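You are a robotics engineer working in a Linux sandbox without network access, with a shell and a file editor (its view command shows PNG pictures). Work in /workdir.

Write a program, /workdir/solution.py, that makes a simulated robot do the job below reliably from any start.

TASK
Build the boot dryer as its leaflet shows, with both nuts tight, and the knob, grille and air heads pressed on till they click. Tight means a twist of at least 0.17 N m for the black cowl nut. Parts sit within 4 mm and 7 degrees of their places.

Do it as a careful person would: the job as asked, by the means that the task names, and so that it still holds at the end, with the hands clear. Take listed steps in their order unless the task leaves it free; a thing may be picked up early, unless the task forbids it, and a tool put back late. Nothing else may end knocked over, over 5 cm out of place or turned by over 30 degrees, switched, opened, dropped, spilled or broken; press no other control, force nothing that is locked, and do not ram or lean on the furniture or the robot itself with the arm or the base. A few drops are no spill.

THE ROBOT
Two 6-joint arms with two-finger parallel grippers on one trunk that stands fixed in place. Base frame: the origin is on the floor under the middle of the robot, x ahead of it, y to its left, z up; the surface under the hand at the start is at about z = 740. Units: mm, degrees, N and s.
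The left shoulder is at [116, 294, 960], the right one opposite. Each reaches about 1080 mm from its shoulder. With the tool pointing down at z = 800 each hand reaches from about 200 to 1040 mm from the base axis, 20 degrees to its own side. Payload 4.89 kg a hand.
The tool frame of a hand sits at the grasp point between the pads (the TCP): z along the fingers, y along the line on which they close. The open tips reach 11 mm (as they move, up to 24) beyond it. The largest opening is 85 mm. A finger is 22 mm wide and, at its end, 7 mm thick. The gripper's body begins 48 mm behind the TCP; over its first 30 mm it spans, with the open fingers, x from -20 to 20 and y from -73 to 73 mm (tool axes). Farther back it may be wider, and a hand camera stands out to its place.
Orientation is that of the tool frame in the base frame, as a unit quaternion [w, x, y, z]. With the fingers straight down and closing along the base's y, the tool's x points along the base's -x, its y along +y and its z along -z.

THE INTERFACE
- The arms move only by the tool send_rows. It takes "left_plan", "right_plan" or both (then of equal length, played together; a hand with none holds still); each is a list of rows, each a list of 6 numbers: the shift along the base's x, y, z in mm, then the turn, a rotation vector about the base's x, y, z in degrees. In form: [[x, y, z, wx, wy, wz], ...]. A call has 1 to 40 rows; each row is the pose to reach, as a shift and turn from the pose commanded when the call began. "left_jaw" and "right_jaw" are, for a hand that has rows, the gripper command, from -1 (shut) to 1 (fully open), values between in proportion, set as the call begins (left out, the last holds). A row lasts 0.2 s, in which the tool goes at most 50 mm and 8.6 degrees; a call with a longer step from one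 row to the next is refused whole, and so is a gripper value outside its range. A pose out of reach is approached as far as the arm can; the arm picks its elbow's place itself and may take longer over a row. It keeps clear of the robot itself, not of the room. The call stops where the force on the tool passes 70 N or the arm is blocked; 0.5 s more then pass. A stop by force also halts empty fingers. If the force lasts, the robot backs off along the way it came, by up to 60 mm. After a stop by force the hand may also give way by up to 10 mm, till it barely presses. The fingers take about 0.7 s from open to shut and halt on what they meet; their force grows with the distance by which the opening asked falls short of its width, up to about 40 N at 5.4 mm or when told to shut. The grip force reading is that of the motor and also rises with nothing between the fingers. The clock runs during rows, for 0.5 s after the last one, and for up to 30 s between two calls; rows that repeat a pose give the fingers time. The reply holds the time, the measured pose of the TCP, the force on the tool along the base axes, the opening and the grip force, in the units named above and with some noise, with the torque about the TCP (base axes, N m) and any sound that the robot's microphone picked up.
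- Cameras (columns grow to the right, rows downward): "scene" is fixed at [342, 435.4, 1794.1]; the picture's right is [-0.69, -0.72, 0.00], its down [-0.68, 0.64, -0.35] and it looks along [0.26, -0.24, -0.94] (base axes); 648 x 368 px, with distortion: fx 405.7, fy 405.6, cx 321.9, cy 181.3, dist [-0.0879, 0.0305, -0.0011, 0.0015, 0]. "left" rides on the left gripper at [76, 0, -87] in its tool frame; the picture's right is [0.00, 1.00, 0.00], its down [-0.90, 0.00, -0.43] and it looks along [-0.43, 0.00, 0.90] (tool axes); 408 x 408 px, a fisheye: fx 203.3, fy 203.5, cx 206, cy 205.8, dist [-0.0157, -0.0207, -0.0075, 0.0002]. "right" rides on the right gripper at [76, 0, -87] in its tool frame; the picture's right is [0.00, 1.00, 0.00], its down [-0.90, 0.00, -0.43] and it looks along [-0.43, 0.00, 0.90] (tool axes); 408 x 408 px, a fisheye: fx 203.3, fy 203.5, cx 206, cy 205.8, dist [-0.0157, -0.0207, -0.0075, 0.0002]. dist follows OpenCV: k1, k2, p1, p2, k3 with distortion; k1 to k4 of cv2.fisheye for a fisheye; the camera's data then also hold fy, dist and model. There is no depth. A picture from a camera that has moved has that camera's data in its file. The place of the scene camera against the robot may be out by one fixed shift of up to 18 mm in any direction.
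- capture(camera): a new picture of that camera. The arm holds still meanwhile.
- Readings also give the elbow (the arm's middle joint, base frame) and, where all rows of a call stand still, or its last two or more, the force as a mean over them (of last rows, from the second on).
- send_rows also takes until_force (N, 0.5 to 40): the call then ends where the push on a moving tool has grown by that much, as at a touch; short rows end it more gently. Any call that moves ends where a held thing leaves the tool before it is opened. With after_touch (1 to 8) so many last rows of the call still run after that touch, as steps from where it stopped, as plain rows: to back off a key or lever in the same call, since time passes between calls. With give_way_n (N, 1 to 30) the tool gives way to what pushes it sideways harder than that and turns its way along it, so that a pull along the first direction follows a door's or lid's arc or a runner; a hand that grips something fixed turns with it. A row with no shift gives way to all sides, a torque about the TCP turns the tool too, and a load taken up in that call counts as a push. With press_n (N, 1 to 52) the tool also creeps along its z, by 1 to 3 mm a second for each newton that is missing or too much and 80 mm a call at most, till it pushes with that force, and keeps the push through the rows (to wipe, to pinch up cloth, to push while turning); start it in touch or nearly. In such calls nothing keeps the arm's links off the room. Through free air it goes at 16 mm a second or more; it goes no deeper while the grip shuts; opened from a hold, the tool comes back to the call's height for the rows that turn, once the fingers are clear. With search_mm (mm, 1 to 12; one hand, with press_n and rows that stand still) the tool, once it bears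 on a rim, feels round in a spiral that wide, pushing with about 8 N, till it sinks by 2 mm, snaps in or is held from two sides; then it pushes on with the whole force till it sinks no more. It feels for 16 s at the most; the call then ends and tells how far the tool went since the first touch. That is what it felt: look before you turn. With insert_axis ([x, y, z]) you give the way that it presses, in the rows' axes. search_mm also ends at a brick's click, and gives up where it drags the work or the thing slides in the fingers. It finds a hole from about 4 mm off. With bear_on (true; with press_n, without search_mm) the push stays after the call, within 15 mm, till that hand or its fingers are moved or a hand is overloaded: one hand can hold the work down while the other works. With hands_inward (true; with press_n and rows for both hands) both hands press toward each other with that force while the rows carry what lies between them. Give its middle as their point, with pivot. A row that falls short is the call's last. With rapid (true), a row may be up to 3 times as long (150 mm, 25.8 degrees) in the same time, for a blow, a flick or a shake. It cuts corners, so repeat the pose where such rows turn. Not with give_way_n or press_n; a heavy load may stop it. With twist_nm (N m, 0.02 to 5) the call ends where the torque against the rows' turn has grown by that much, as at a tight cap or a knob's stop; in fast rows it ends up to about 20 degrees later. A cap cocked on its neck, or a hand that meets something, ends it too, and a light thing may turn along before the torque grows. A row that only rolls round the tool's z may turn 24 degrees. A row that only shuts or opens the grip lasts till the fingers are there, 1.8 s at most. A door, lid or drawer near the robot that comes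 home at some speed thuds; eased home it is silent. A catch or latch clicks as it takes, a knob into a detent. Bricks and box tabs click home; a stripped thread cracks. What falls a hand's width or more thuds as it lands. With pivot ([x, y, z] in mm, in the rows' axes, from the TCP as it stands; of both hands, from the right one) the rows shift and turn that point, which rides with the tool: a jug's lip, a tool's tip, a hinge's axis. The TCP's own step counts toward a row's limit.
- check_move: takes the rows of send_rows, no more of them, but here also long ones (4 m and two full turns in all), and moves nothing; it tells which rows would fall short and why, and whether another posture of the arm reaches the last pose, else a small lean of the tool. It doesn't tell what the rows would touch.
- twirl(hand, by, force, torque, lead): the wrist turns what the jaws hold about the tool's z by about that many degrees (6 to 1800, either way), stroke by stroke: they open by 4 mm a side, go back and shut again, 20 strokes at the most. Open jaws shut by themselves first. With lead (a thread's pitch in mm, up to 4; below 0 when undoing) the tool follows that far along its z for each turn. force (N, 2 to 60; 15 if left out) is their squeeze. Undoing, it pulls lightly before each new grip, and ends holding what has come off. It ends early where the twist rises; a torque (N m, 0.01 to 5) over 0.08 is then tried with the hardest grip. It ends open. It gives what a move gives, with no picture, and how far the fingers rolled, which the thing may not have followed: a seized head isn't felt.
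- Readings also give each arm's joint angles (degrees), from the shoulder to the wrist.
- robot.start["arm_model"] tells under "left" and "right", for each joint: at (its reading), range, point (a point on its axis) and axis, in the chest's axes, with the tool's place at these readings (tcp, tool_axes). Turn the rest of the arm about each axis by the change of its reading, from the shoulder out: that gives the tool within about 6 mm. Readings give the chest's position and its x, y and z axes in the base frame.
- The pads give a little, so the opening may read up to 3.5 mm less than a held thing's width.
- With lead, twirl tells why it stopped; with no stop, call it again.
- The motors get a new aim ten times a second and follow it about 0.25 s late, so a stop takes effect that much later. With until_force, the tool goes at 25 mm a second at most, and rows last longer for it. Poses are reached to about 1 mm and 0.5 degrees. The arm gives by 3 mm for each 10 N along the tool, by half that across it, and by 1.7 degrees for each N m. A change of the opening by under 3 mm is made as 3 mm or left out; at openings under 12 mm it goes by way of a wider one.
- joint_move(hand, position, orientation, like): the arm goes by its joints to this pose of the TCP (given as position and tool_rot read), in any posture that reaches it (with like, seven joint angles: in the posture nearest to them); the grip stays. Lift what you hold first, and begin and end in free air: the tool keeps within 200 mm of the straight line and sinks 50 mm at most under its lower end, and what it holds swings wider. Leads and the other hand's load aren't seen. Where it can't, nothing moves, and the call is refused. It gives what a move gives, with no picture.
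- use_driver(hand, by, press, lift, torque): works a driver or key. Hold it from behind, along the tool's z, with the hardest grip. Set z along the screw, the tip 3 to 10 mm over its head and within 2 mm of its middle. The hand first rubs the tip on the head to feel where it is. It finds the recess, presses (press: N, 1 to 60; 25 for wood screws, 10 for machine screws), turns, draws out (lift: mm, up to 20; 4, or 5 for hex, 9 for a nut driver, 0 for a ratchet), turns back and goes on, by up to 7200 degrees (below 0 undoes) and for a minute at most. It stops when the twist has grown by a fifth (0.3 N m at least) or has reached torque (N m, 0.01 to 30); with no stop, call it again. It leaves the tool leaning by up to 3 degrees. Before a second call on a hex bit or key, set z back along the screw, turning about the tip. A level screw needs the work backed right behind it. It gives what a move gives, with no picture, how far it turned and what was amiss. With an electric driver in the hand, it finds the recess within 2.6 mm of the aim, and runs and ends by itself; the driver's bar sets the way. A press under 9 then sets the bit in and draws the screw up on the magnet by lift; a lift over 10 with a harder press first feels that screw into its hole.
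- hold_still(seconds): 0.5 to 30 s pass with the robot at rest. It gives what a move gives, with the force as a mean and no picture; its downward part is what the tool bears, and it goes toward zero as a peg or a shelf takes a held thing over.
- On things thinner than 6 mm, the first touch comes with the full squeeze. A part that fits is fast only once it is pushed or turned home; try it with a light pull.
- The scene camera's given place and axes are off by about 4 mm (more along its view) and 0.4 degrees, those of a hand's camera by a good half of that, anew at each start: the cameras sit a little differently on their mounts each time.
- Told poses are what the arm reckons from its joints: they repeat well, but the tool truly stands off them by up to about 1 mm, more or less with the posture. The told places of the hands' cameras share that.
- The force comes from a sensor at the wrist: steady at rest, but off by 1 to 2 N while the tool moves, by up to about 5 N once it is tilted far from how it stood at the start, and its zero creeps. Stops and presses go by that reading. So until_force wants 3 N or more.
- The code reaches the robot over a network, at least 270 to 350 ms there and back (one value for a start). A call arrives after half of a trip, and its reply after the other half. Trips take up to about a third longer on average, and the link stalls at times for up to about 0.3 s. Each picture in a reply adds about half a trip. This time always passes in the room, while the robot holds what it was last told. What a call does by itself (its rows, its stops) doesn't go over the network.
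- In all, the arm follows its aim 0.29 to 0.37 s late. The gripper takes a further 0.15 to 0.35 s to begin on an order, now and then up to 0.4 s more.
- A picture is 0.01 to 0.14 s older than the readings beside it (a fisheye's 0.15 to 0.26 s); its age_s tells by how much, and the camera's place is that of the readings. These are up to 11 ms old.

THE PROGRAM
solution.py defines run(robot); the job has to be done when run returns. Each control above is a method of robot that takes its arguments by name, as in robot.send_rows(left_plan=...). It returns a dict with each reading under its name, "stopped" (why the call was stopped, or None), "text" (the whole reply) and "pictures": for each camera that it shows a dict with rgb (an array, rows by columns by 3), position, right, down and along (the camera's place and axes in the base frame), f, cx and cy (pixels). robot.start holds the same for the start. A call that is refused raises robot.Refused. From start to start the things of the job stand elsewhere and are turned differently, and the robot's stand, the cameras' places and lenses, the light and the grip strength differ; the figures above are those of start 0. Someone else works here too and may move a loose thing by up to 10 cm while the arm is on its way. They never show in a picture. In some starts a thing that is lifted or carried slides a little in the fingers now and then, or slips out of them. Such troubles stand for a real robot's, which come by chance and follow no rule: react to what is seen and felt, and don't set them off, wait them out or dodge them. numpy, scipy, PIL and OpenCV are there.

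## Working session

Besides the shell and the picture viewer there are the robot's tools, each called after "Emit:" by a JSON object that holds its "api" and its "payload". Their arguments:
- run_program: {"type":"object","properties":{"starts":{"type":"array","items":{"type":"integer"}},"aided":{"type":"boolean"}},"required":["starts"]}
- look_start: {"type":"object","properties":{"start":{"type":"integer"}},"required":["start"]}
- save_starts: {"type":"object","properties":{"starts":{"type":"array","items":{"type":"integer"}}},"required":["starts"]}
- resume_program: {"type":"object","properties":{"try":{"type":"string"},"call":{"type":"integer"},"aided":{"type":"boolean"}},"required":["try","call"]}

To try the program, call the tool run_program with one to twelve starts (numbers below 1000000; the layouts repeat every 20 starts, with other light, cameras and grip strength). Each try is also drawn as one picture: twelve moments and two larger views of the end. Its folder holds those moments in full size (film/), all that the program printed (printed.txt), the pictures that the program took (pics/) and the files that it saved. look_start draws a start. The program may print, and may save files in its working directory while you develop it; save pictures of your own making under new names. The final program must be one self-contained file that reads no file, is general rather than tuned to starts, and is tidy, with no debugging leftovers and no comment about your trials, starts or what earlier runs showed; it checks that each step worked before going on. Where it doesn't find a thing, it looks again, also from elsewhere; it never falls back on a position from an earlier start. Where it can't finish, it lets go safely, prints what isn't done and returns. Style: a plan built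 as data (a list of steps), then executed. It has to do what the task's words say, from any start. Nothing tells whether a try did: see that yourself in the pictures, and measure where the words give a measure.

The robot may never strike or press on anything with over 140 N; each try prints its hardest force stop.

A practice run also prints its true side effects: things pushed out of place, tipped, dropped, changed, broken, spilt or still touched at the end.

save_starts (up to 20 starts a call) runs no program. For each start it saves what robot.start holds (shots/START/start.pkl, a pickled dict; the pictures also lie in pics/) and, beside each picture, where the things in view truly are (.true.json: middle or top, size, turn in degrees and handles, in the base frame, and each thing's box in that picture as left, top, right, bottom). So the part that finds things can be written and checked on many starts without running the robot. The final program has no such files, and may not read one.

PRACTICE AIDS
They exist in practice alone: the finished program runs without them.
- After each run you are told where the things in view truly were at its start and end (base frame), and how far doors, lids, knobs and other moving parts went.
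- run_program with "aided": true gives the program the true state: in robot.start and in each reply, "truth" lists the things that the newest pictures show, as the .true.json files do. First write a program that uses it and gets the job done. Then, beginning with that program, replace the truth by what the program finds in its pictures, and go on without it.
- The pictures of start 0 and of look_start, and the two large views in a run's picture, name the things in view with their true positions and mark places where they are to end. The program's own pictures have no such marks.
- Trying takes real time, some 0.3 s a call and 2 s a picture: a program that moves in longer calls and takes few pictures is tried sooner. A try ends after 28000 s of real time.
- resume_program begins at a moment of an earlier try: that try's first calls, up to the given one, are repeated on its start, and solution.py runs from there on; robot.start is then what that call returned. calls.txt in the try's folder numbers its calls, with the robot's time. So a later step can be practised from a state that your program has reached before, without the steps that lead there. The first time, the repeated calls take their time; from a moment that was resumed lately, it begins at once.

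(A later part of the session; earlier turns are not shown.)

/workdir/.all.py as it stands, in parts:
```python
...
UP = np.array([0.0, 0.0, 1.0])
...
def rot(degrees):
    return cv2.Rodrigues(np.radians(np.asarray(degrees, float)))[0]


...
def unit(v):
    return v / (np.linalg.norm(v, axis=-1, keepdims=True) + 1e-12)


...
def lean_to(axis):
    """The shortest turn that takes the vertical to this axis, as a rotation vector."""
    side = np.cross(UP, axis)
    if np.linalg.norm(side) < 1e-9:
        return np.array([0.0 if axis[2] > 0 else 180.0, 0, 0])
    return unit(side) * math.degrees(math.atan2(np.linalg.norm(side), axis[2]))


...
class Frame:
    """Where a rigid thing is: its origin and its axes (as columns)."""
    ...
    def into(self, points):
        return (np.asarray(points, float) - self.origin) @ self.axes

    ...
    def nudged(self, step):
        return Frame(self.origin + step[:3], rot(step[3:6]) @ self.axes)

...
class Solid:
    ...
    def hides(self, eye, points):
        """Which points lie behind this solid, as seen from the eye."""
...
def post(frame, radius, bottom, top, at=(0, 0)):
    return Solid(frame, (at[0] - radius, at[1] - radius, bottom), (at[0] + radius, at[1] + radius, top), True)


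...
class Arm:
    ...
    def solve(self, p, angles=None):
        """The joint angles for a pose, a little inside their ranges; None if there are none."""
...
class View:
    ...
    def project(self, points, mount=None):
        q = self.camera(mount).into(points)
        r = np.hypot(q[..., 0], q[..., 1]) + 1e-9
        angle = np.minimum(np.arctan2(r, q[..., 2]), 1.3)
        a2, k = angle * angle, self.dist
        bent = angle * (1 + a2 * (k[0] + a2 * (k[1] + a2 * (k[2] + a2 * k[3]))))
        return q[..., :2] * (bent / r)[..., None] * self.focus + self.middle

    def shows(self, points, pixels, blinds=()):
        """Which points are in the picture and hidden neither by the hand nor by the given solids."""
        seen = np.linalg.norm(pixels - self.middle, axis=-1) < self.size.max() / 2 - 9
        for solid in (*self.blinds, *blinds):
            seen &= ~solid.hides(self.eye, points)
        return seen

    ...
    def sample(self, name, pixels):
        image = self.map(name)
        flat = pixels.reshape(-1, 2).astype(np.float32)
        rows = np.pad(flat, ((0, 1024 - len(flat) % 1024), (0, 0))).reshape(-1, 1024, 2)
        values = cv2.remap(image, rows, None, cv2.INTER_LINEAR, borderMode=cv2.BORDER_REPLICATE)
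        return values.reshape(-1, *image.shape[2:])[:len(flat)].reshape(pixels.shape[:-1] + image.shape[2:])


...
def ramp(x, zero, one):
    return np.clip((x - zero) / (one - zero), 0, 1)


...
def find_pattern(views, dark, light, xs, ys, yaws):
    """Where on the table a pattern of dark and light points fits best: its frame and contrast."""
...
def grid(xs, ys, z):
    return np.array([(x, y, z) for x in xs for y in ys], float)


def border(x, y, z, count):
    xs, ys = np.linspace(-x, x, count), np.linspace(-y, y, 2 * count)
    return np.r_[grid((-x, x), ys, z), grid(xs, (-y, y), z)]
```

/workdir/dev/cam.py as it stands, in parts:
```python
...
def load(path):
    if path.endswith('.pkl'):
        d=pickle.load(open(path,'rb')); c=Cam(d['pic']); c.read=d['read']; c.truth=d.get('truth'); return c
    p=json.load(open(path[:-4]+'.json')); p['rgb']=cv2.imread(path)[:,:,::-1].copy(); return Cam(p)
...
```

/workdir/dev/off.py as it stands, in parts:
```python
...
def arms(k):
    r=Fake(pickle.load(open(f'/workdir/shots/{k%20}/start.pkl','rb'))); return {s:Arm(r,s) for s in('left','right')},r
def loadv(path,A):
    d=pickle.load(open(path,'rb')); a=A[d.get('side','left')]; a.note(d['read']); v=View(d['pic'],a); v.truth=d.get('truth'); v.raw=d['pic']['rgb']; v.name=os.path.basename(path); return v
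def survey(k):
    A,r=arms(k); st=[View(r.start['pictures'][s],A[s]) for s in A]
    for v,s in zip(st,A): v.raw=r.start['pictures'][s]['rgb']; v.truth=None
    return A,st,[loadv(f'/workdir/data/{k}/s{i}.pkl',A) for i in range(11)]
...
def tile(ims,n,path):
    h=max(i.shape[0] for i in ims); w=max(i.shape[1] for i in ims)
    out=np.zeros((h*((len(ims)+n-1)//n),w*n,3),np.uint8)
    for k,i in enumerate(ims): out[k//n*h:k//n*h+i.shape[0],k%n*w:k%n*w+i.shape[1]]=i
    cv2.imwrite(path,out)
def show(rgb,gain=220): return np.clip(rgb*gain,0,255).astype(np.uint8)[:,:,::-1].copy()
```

View /workdir/pics/over.png

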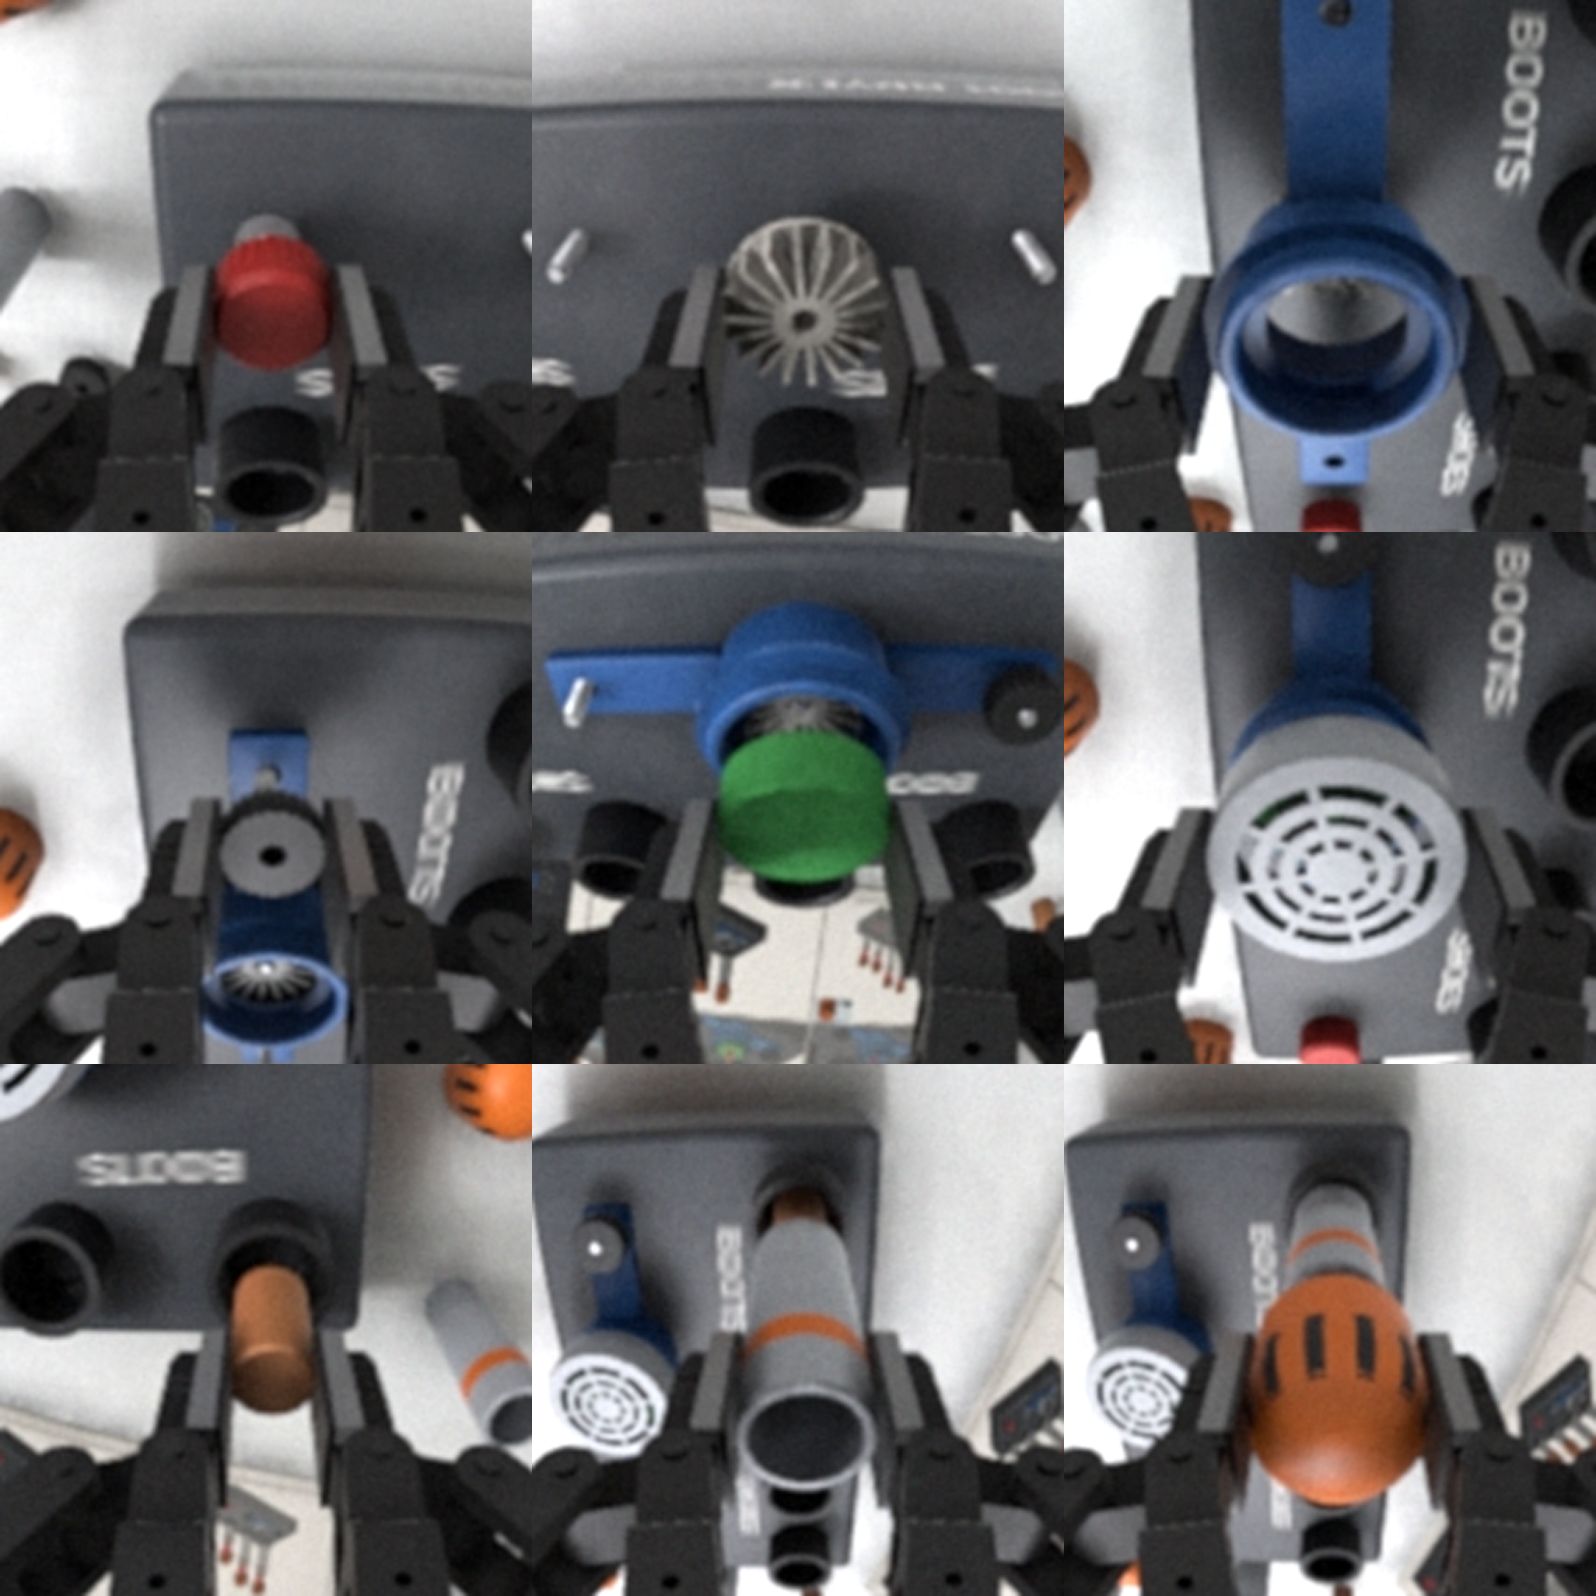

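```bash
cd /workdir/dev && cat > t7.py <<'E'
from off import *
A,_=arms(0)
L=[('005','knob'),('005','wheel'),('005','cowl'),('006','nut'),('008','filter'),('008','grille'),('008','cart'),('008','tube'),('008','head')]
for suf in ('pre',):
  ims=[]
  for r,n in L:
    f=f'/workdir/runs/{r}_start0/{n}_{suf}.pkl'
    if not os.path.exists(f): continue
    v=loadv(f,A); ims.append(cv2.resize(show(v.rgb,230)[115:255,136:276],None,fx=3.4,fy=3.4,interpolation=cv2.INTER_CUBIC))
  tile(ims,3,f'/workdir/pics/{suf}.png')
E
python t7.py
```

```text
(no output)
```

View /workdir/pics/pre.png

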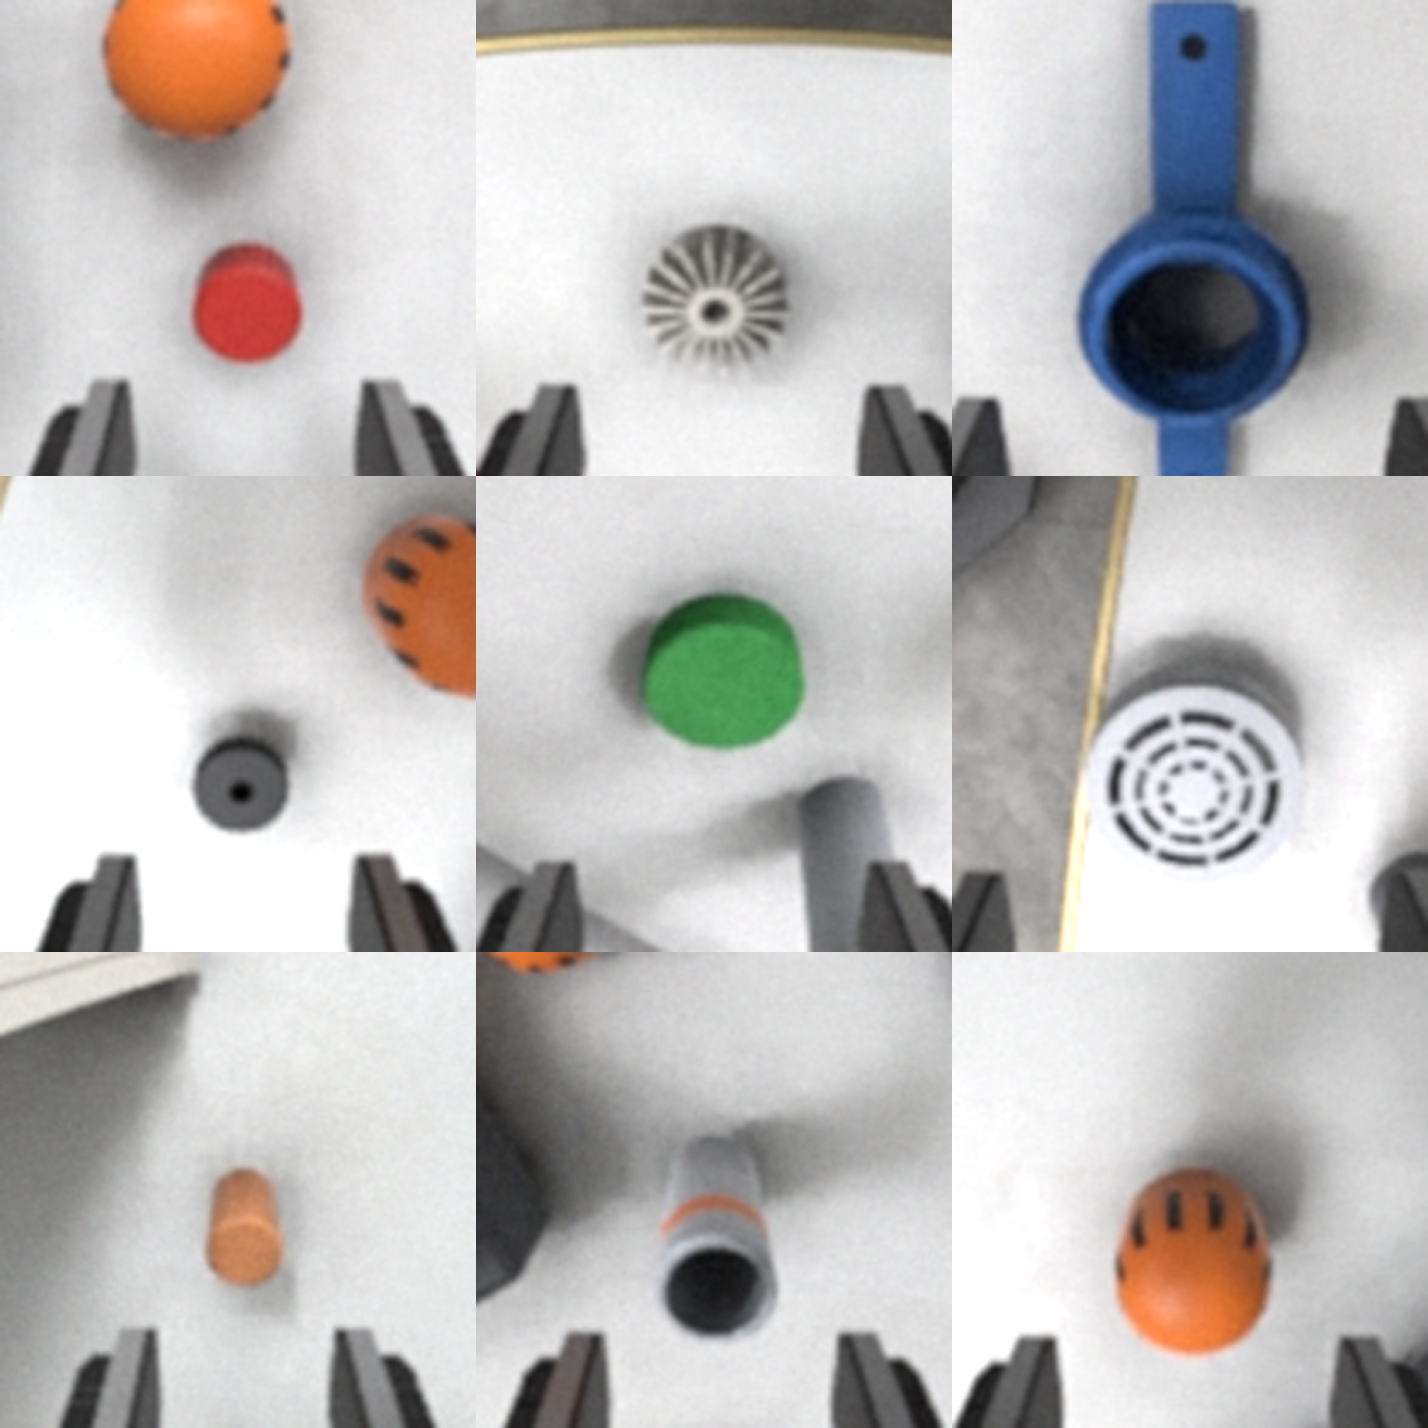

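```bash
cd /workdir/dev && cat t1.py t2.py t3.py; cat > t8.py <<'E'
from off import *
ims=[]
for k in (0,7,12,19):
    A,st,vs=survey(k)
    for i in (8,9,4): ims.append(cv2.resize(show(vs[i].rgb**0.7,230),None,fx=1.3,fy=1.3,interpolation=cv2.INTER_CUBIC)[:400])
tile(ims,3,'/workdir/pics/a.png')
E
python t8.py
```

```text
from ba import *
D='../runs/004_start0/'
views=[(load(D+f'a{k}.pkl'),'left') for k in range(22)]
def model(v,cam):
    M=rz(v['yaw']); o=np.array([v['X'],v['Y'],0]); W=lambda x,y,z:o+M@[x,y,z]; out=[]
    a,b,z=v['hx'],v['hy'],v['top']
    for nm,p,q in (('back',(a,-b+8),(a,b-8)),('left',(a-8,b),(-a+8,b)),('front',(-a,b-8),(-a,-b+8)),('right',(-a+8,-b),(a-8,-b))):
        P,T=line(W(*p,z-1),W(*q,z-1),(W(*q,z)-W(*p,z))/200); N=np.cross(T,[0,0,1])
        vis=((cam.pos-P)*N).sum(1)<0
        if nm=='back': vis&=cam.pos[0]>690
        out.append((nm,P,T,1,vis))
    for i in range(4):
        c=W(v['sx'],v['sy']+(i-1.5)*v['sp'],v['sz']); out.append(ring('sock',c,v['sr'],1))
    away=lambda P,u:(((cam.pos-P)*u).sum(1)>-10)
    out.append(ring('kw',W(v['kx'],v['ky'],v['kz']),v['kr'],-1,away))
    out.append(ring('fw',W(v['fx'],v['fy'],v['fz']),v['fr'],-1,away))
    for k in 'ab': out+=sides('stud',cam,W(v[k+'x'],v[k+'y'],0),v['str'],z+3,z+18,-1)
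    return out
v=dict(X=677.,Y=149.,yaw=0.,hx=79.,hy=145.,top=786.,sx=45.,sy=0.,sp=75.,sz=812.,sr=16.,kx=-40,ky=-114,kz=787,kr=10,fx=-40,fy=37,fz=787,fr=6.5,ax=-40,ay=107,bx=-40,by=-33,str=3.2)
cal=['left'+k for k in 'xyzabc']
pr={k:(3 if k[-1] in 'xyz' else .3) for k in cal}
v=adjust(views[8:18],model,v,list(v)+cal,pr)
v=adjust(views,model,v,list(v),pr,reaches=(3,2,1.5,1.5))
ex=['leftf','leftu','leftv']; pr.update(leftf=1,leftu=2,leftv=2)
v2=adjust(views,model,v,list(v)+ex,pr,reaches=(1.5,1.5,1.5))
for i,(c,h) in enumerate(views): c.id=f'v{i}'
pv=[f'v{i}{k}' for i in range(22) for k in 'XYZ']; pr.update({k:.1 for k in pv})
v3=adjust(views,model,v,list(v)+pv,pr,reaches=(1.5,1.5))
pickle.dump(v,open('v0.pkl','wb'))
from cam import *
ims=[]
for s in (0,3,9,15,16,18):
    d=pickle.load(open(f'../shots/{s}/start.pkl','rb'))
    for c in ('left','scene'):
        im=ortho(Cam(d['pictures'][c]),[650,300,740],(550,450),2.6)
        for y in (500,600,700,800): u=int((850-y)/2.6); cv2.line(im,(u,0),(u,12),(0,0,255)); cv2.putText(im,str(y),(u-10,24),0,.35,(0,0,255))
        for x in range(300,1100,100): v=int((1100-x)/2.6); cv2.line(im,(0,v),(12,v),(0,0,255)); cv2.putText(im,str(x),(12,v+3),0,.35,(0,0,255))
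        ims.append(im)
tile(ims,4,'/tmp/a.png')
from ba import *
D='../runs/007_start0/'
ims=[]
for yaw in (0,90):
  for g in (85,40,0):
    c=load(D+f'g{yaw}_{g}.pkl'); R=qmat(c.read['left_tool_rot']); t=np.array(c.read['left_position'])
    u=R[:,0] if yaw==0 else R[:,1]
    im=ortho(c,t-R[:,2]*100,(140,140),.5,(u,R[:,2]),gamma=.5)
    for a in range(-140,141,20):
        cv2.line(im,(280+2*a,0),(280+2*a,560),(0,200,255) if a else (0,0,255),1); cv2.putText(im,str(a),(282+2*a,10),0,.35,(255,0,0))
        cv2.line(im,(0,280+2*a),(560,280+2*a),(0,200,255),1); cv2.putText(im,str(a-100),(0,278+2*a),0,.35,(255,0,0))
    im=(im*.45+.55*ortho(c,t-R[:,2]*100,(140,140),.5,(u,R[:,2]),gamma=.5)).astype(np.uint8)
    ims.append(im); print(c.pos,t,c.read['left_finger_gap'])
tile(ims,3,'/tmp/a.png')
```

View /workdir/pics/a.png

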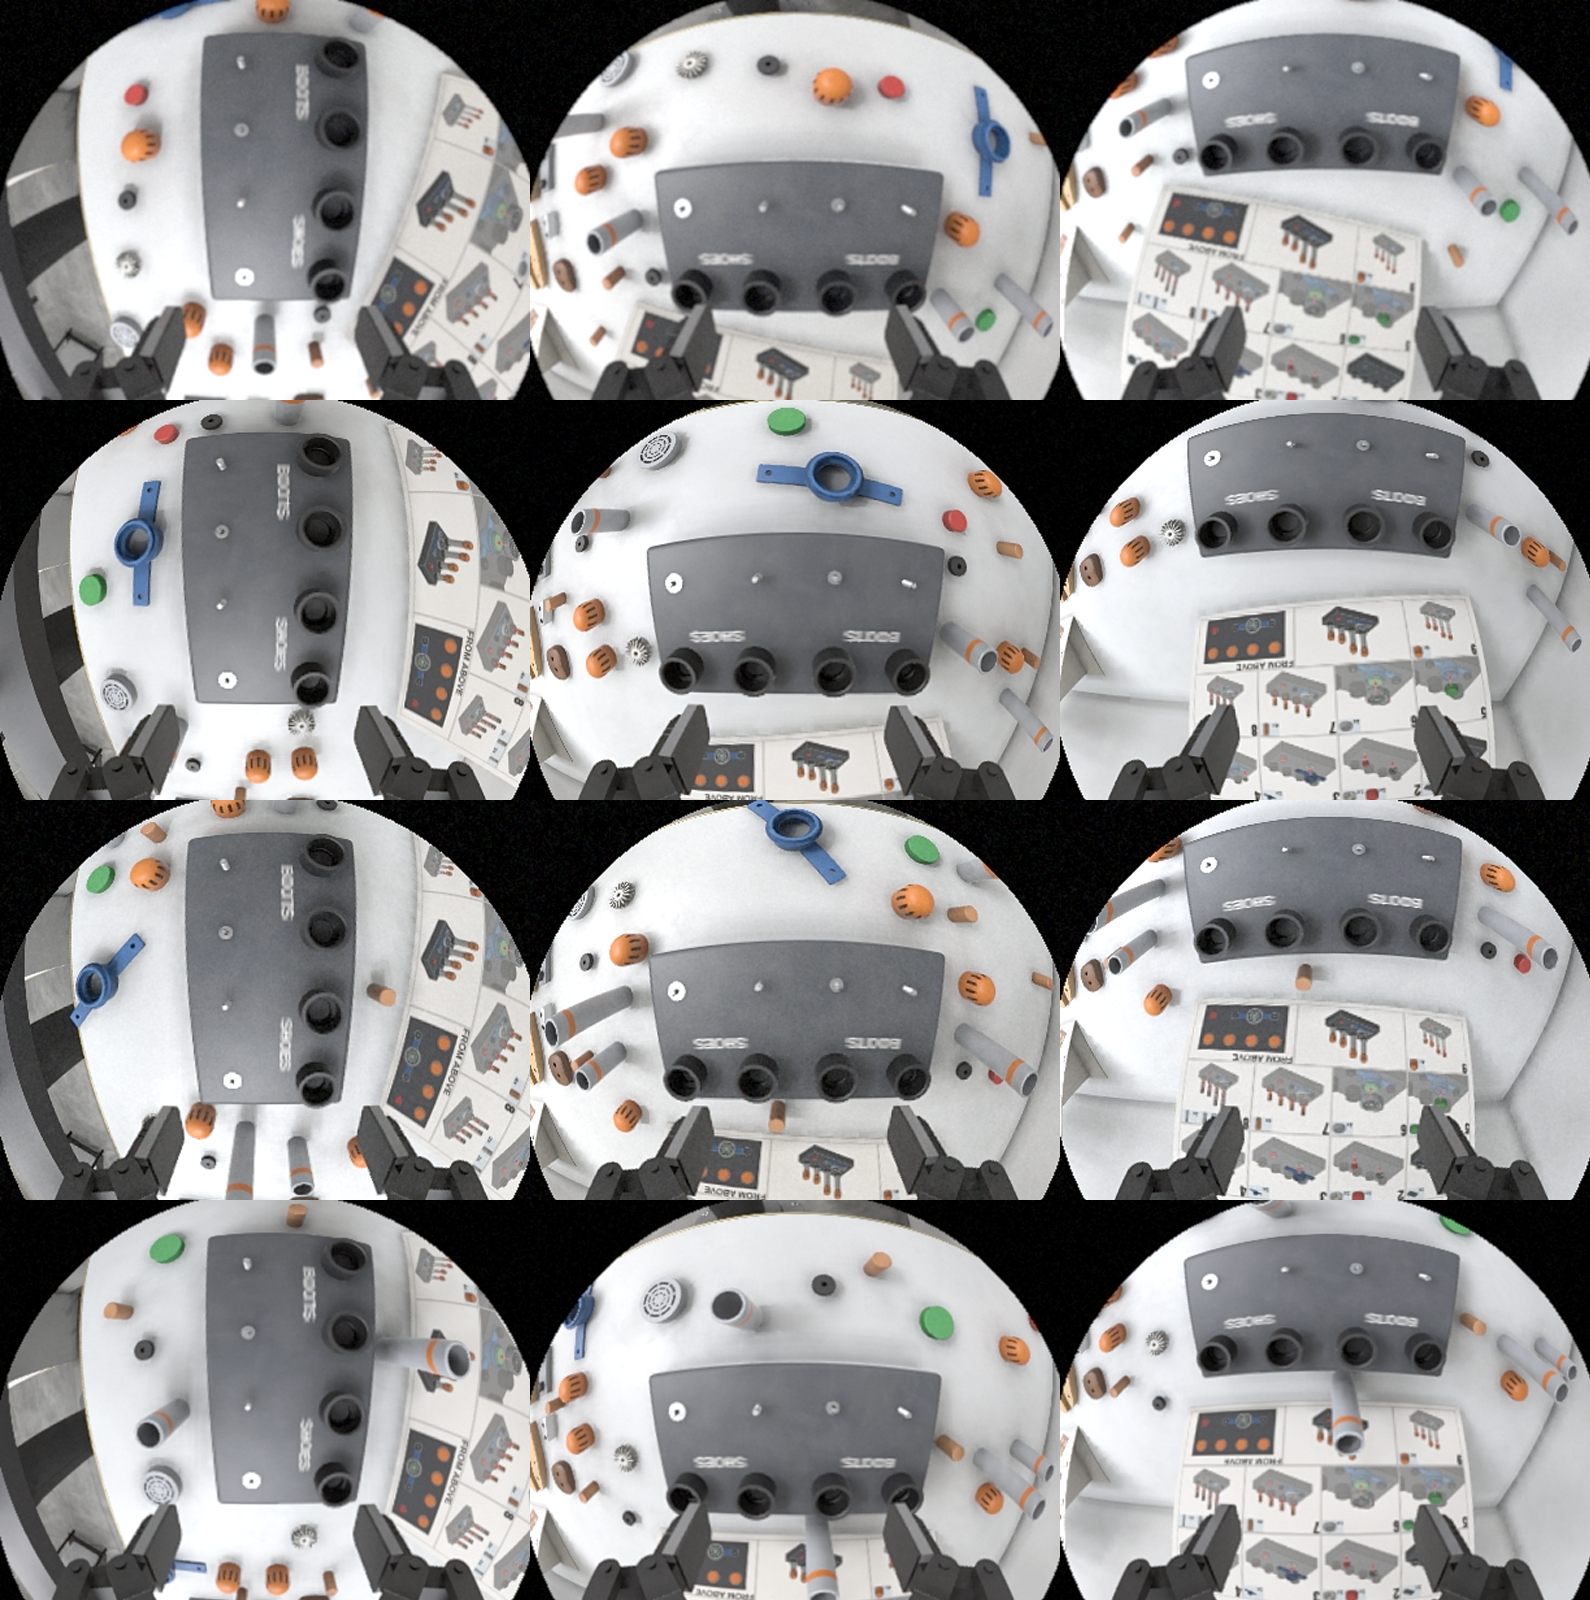

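```bash
cd /workdir/dev && cat > t9.py <<'E'
from off import *
from cam import Cam, ortho
ims=[]
for k in (0,3,12,18):
    d=pickle.load(open(f'../shots/{k}/start.pkl','rb')); ims.append(cv2.resize(d['pictures']['scene']['rgb'][:,:,::-1],None,fx=1.25,fy=1.25,interpolation=cv2.INTER_CUBIC))
for k in (0,12):
    A,st,vs=survey(k); ims.append(np.hstack([vs[i].raw[:,:,::-1] for i in (1,3)]))
tile(ims,2,'/workdir/pics/a.png')
E
python t9.py
```

```text
(no output)
```

View /workdir/pics/a.png

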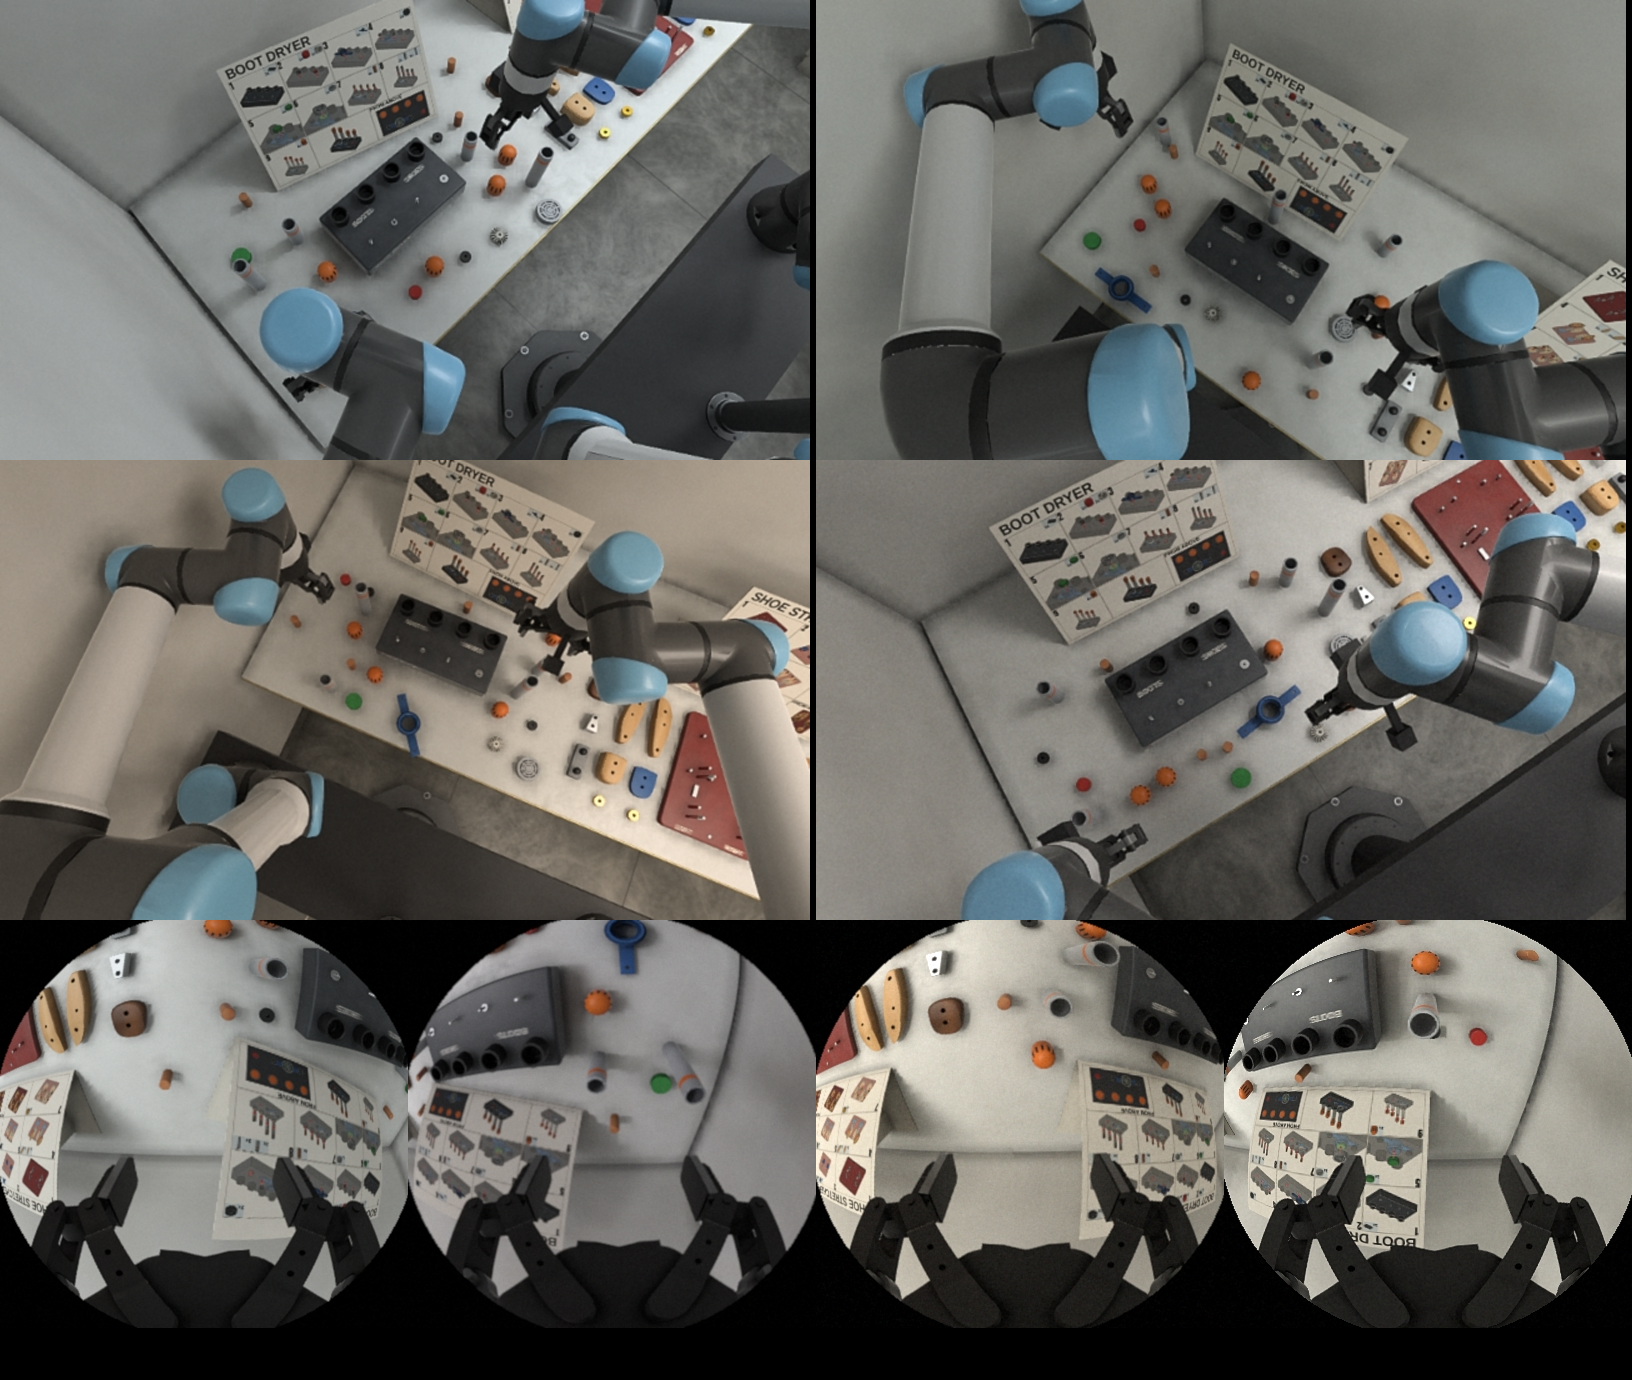

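```bash
cd /workdir && cat > src/40_fit.py <<'E'
# ------------------------------------------------------------------ fitting shapes to pictures

LIGHT, RED, GREEN, BLUE = np.array([[1, 1, 1], [3, -3, 0], [-3, 3, 0], [-3, 0, 3]]) / 3
SHADE, ORANGE = -LIGHT, -BLUE


@dataclass
class Line:
    """The outline of a convex set of points: an edge with more of a tone inside, or a stripe of that tone."""
    points: np.ndarray
    tone: np.ndarray
    faces: object = None
    stripe: bool = False
    unless: tuple = ()
    weight: float = 1.0

    def trace(self, view, frame, blinds):
        """The visible samples of the line: in the thing's frame, in the picture, and their outward normals."""
        eye = frame.into(view.eye)
        rays = self.points - eye
        q = rays @ rot(lean_to(unit(rays.mean(0))))
        flat = view.focus[0] * q[:, :2] / np.maximum(q[:, 2:], 1)
        loop = cv2.convexHull(flat.astype(np.float32), returnPoints=False).ravel()
        loop = np.r_[loop, loop[0]]
        run = np.r_[0, np.cumsum(np.linalg.norm(np.diff(flat[loop], axis=0), axis=1))]
        at = np.linspace(0, run[-1], int(np.clip(run[-1] / 2.5, 12, 120)), endpoint=False)
        at = (at + np.array([[0], [-1], [1]])) % run[-1]
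        points = np.stack([np.interp(at, run, c) for c in self.points[loop].T], -1)
        pixels = view.project(frame.out(points))
        normals = unit(pixels[2] - pixels[1])[:, ::-1] * (1, -1)
        points, pixels = points[0], pixels[0]
        seen = view.shows(frame.out(points), pixels, blinds)
        if self.faces is not None:
            seen &= (self.faces(points) * unit(eye - points)).sum(1) > 0.15
        for solid in self.unless:
            seen &= ~solid.hides(eye, 2 * points - eye)
        return points[seen], pixels[seen], normals[seen], seen.mean()

    def search(self, view, pixels, normals, reach):
        """How far out along each normal the line shows best, and how strongly."""
        steps = np.arange(-reach - 2.5, reach + 2.6, 0.5)
        tones = view.sample("smooth", pixels[:, None] + steps[:, None] * normals[:, None]) @ self.tone
        if self.stripe:
            answer = tones[:, 4:-4] - (tones[:, :-8] + tones[:, 8:]) / 2
        else:
            answer = tones[:, 2:-6] - tones[:, 6:-2]
        steps = steps[4:-4]
        liking = (answer * (1 - 0.4 * (steps / reach) ** 2))[:, 1:-1]
        peaks = (answer[:, 1:-1] >= answer[:, :-2]) & (answer[:, 1:-1] >= answer[:, 2:])
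        rows, best = np.arange(len(pixels)), (liking * peaks).argmax(1)
        a, b, c = (answer[rows, best + k] for k in range(3))
        offsets = steps[best + 1] + np.clip(0.25 * (a - c) / np.minimum(a - 2 * b + c, -1e-9), -0.25, 0.25)
        return offsets, np.maximum(b, 0) * peaks[rows, best]


def upward(points):
    return UP


def downward(points):
    return -UP


def sideways(points):
    return unit(points * (1, 1, 0))


def ring(radius, z, at=(0, 0)):
    angles = np.linspace(0, 2 * np.pi, 48, endpoint=False)
    return np.c_[at[0] + radius * np.cos(angles), at[1] + radius * np.sin(angles), np.full(48, z)]


def lathe(*profile):
    return np.concatenate([ring(*p) for p in profile])


def sightings(views, lines, frame, reach, blinds):
    """For each view and line: the samples, where the picture shows them, their normals and their weights."""
    for view in views:
        for line in lines:
            points, pixels, normals, _ = line.trace(view, frame, blinds)
            if len(points):
                offsets, strength = line.search(view, pixels, normals, reach)
                weights = line.weight * ramp(strength, 0.015, 0.08)
                yield view, points, pixels + offsets[:, None] * normals, normals, weights


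def fit(views, lines, frame, slack, reaches=(5, 3, 2, 1.5), blinds=(), axes=np.eye(3), learner=None):
    """Shifts and turns a thing, by about the slack along and about the axes, till its lines meet the pictures.

    The mount of the learner's camera is fitted along with it.
    """
    start, mount = frame, learner.mount if learner else np.zeros(6)
    slack = np.r_[slack, MOUNT_SLACK * bool(learner)]
    free = np.flatnonzero(slack)
    state = np.r_[np.zeros(6), mount]

    def moved(x):
        return start.nudged(np.r_[axes @ x[:3], axes @ x[3:6]])

    def misses(x, seen):
        return np.concatenate([((view.project(moved(x).out(points), x[6:] if view.arm is learner else None)
                                 - found) * normals).sum(1) for view, points, found, normals, _ in seen])

    for reach in reaches:
        seen = list(sightings(views, lines, moved(state), reach, blinds))
        if not seen:
            break
        miss, weights = misses(state, seen), np.concatenate([s[4] for s in seen])
        rates = np.stack([misses(state + 0.1 * np.eye(12)[k], seen) - miss for k in free], 1) / 0.1
        pull, step = slack[free] ** -2.0, np.zeros(len(free))
        for scale in reach * np.array([2, 1, 0.5, 0.3, 0.2, 0.2]):
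            w = weights / (1 + ((miss + rates @ step) / scale) ** 2)
            step = -np.linalg.solve(rates.T * w @ rates + np.diag(pull), rates.T @ (w * miss) + pull * state[free])
        state[free] += step
        if learner:
            learner.mount = state[6:].copy()
    return moved(state)


MOUNT_SLACK = np.array([3, 3, 3, 0.3, 0.3, 0.3])
E
cat > src/50_things.py <<'E'
# ------------------------------------------------------------------ the dryer

DECK = 55.0
SOCKETS = [(44.6, y) for y in (-110.7, -36.9, 36.9, 110.7)]
SHAFT, SPINDLE = (-39.75, -111.7), (-39.75, 35.2)
STUDS = [(-39.75, -29.8), (-39.75, 100.2)]
HERE = Frame(np.zeros(3))

BASE_LINES = [
    Line(np.concatenate([ring(3, 53.5, p) for p in grid((-75.9, 75.9), (-140.8, 140.8), 0)]), SHADE,
         unless=tuple(post(HERE, 22, DECK, 84, p) for p in SOCKETS)),
    Line(ring(9.1, 57, SHAFT), LIGHT), Line(ring(6.1, 57, SPINDLE), LIGHT),
    *(Line(ring(15.5, 83, p), SHADE) for p in SOCKETS)]
E
cat > dev/t10.py <<'E'
from off import *
def coarse_base(views):
    return find_pattern(views,np.r_[border(70,135,55,6),grid((-20,20),np.linspace(-100,100,6),55)],border(92,157,55,8),np.arange(300,900,4.),np.arange(-300,600,4.),range(-30,31,3))
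def resid(views,lines,frame,reach=1.5):
    out=[]
    for l in lines:
        o=[];s=[]
        for v in views:
            p,px,n,_=l.trace(v,frame,())
            if len(p): a,b=l.search(v,px,n,reach); o+=list(a); s+=list(b)
        o=np.array(o);s=np.array(s); m=s>.02
        out.append(f'{np.median(o[m]):.2f}/{np.median(abs(o[m]-np.median(o[m]))):.2f}/{np.median(s):.2f}' if m.any() else '-')
    return ' '.join(out)
if __name__=='__main__':
  R={}
  for k in range(20):
    A,st,vs=survey(k); t=time.time()
    f,sc=coarse_base(vs[8:]+st); t1=time.time()
    f=fit(vs[2:],BASE_LINES[:1],f,(20,20,0,0,0,5),(10,6,4))
    f=fit(vs[2:],BASE_LINES,f,(20,20,1,0,0,5),(4,3,2,1.5,1.5),learner=A['left']); t2=time.time()
    g=fit(vs[:2]+st[1:],BASE_LINES,f,(0,)*6,(5,4,3,2,1.5),learner=A['right'])
    print(k,f.origin.round(2),round(f.yaw,2),A['left'].mount.round(2),A['right'].mount.round(1),resid(vs[2:],BASE_LINES,f)[:60],round(t1-t,1),round(t2-t1,1))
    R[k]=(f.origin,f.yaw,A['left'].mount,A['right'].mount)
  pickle.dump(R,open('/workdir/dev/bases.pkl','wb'))
E
cd dev && python t10.py
```

```text
0 [673.63 149.16 739.4 ] -0.21 [-1.34  0.9  -3.81  0.01  0.17  0.07] [ 2.2 -1.   3.1  0.1 -0.   0.2] 0.04/0.25/0.28 0.08/0.33/0.44 0.07/0.25/0.16 -0.05/0.40/0.14 0.3 0.3
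1 [673.22 149.57 739.55] -0.04 [ 0.25  0.87  1.78  0.2  -0.04 -0.04] [ 3.9  1.1 -0.4 -0.1  0.1 -0.1] 0.09/0.25/0.26 0.09/0.36/0.46 0.03/0.24/0.16 -0.13/0.38/0.12 0.3 0.3
2 [574.28 149.95 740.21] -0.01 [ 1.11 -0.15 -0.97 -0.25 -0.01 -0.03] [ 0.2  1.3 -0.  -0.2 -0.1 -0. ] 0.20/0.26/0.31 0.02/0.33/0.57 0.04/0.24/0.19 0.01/0.33/0.14  0.3 0.4
3 [474.13 300.12 739.2 ] -0.02 [ 1.99 -0.39  0.91  0.03  0.04 -0.02] [ 2.1  1.8  1.5 -0.3  0.1  0.1] 0.11/0.23/0.33 0.04/0.32/0.54 0.01/0.27/0.19 0.10/0.38/0.14  0.3 0.4
4 [623.05 150.7  739.8 ] 0.02 [ 0.48  0.7   0.47 -0.17 -0.03  0.02] [ 4.2  0.9  3.  -0.1 -0.2  0.1] 0.06/0.22/0.26 0.18/0.34/0.36 0.04/0.22/0.16 -0.19/0.40/0.12 0.3 0.3
5 [523.2  149.19 739.7 ] -0.07 [ 0.68  0.87 -4.42  0.02  0.11 -0.2 ] [ 0.2 -0.5 -5.5 -0.   0.   0. ] 0.13/0.20/0.31 0.04/0.33/0.54 0.01/0.20/0.19 0.06/0.37/0.15  0.3 0.4
6 [673.88 199.32 739.84] -0.04 [ 0.86  1.34 -3.47 -0.11  0.12 -0.01] [ 1.3  0.   2.6  0.1 -0.1  0.1] 0.20/0.22/0.33 0.02/0.30/0.52 0.08/0.19/0.19 0.09/0.31/0.15  0.3 0.4
7 [522.34 148.81 739.88] -0.14 [ 0.75  2.35  1.35  0.09  0.17 -0.23] [-0.   0.5 -1.3 -0.  -0.1 -0. ] 0.24/0.27/0.33 -0.02/0.25/0.57 -0.06/0.21/0.20 0.11/0.36/0.1 0.3 0.4
8 [622.65 150.1  738.83] -0.11 [ 2.16  0.55  3.52  0.07 -0.06  0.04] [ 1.1  0.8 -2.4  0.1  0.1 -0.1] 0.13/0.24/0.33 0.02/0.29/0.49 -0.03/0.27/0.20 0.20/0.44/0.15 0.3 0.3
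9 [573.29 249.11 739.22] -0.06 [ 2.02 -0.79 -2.96 -0.16 -0.01 -0.25] [ 0.7 -0.1  3.3 -0.  -0.2  0.1] 0.14/0.24/0.33 0.07/0.29/0.44 0.05/0.20/0.18 0.04/0.36/0.14  0.3 0.3
10 [522.95 148.53 740.53] -0.12 [-0.5   1.24  0.31  0.03 -0.05 -0.01] [ 0.6  0.3 -2.8  0.   0.   0.2] 0.18/0.24/0.29 0.06/0.33/0.55 0.06/0.24/0.19 0.07/0.31/0.14  0.3 0.3
11 [574.03 199.02 740.05] -0.07 [-0.71 -1.17  1.03 -0.19 -0.09  0.31] [ 3.3  1.6  3.3 -0.1 -0.   0.2] 0.17/0.24/0.33 0.03/0.30/0.61 0.08/0.24/0.19 0.10/0.30/0.14  0.3 0.3
12 [573.09 149.65 740.07] -0.08 [-0.82  1.66  0.23  0.05 -0.02  0.13] [ 1.6  1.7  0.6 -0.3  0.1  0.2] 0.21/0.23/0.32 0.05/0.31/0.49 -0.00/0.25/0.21 0.13/0.34/0.15 0.3 0.3
13 [523.19 199.23 740.  ] -0.01 [ 1.25  0.15 -0.05  0.09 -0.    0.04] [3.5 0.7 2.4 0.  0.1 0. ] 0.16/0.22/0.29 0.02/0.32/0.52 0.02/0.24/0.20 0.10/0.33/0.13  0.3 0.3
14 [573.18 198.94 739.6 ] -0.11 [ 2.62  2.1   1.94 -0.04 -0.1  -0.05] [ 2.1 -0.6  0.9 -0.3 -0.   0.1] 0.14/0.23/0.31 0.11/0.38/0.46 -0.01/0.27/0.19 -0.01/0.36/0.1 0.3 0.3
15 [673.1  249.74 739.37] -0.06 [-0.77  2.45 -1.67 -0.01  0.11 -0.  ] [ 1.6  1.4  1.8 -0.  -0.  -0. ] 0.17/0.23/0.35 -0.01/0.28/0.59 -0.04/0.27/0.20 0.05/0.37/0.1 0.3 0.3
16 [575.04 199.24 740.01] 0.02 [ 2.24  0.08 -1.49 -0.01 -0.12 -0.02] [ 0.3  0.8  2.6 -0.1 -0.   0.1] 0.17/0.22/0.33 0.02/0.29/0.46 0.07/0.25/0.21 0.14/0.31/0.15  0.3 0.4
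17 [674.02 149.83 740.06] -0.07 [-3.55  0.92 -1.97 -0.22  0.24 -0.13] [ 4.8  1.8  1.2 -0.2  0.3  0.1] 0.22/0.27/0.34 -0.05/0.28/0.58 -0.05/0.26/0.20 0.13/0.41/0.1 0.3 0.4
18 [672.73 249.45 740.13] -0.03 [ 1.95 -0.8  -2.07  0.06  0.07  0.01] [ 1.7  4.1  3.7 -0.3 -0.   0.2] 0.12/0.24/0.30 0.06/0.31/0.53 0.02/0.30/0.19 0.01/0.36/0.13  0.3 0.3
19 [673.63 199.79 739.74] -0.01 [ 0.35  1.91 -0.2  -0.06  0.1   0.09] [-0.7  2.3  0.6 -0.1  0.   0.3] 0.13/0.22/0.28 0.06/0.30/0.45 0.02/0.24/0.19 0.03/0.42/0.13  0.3 0.3
```

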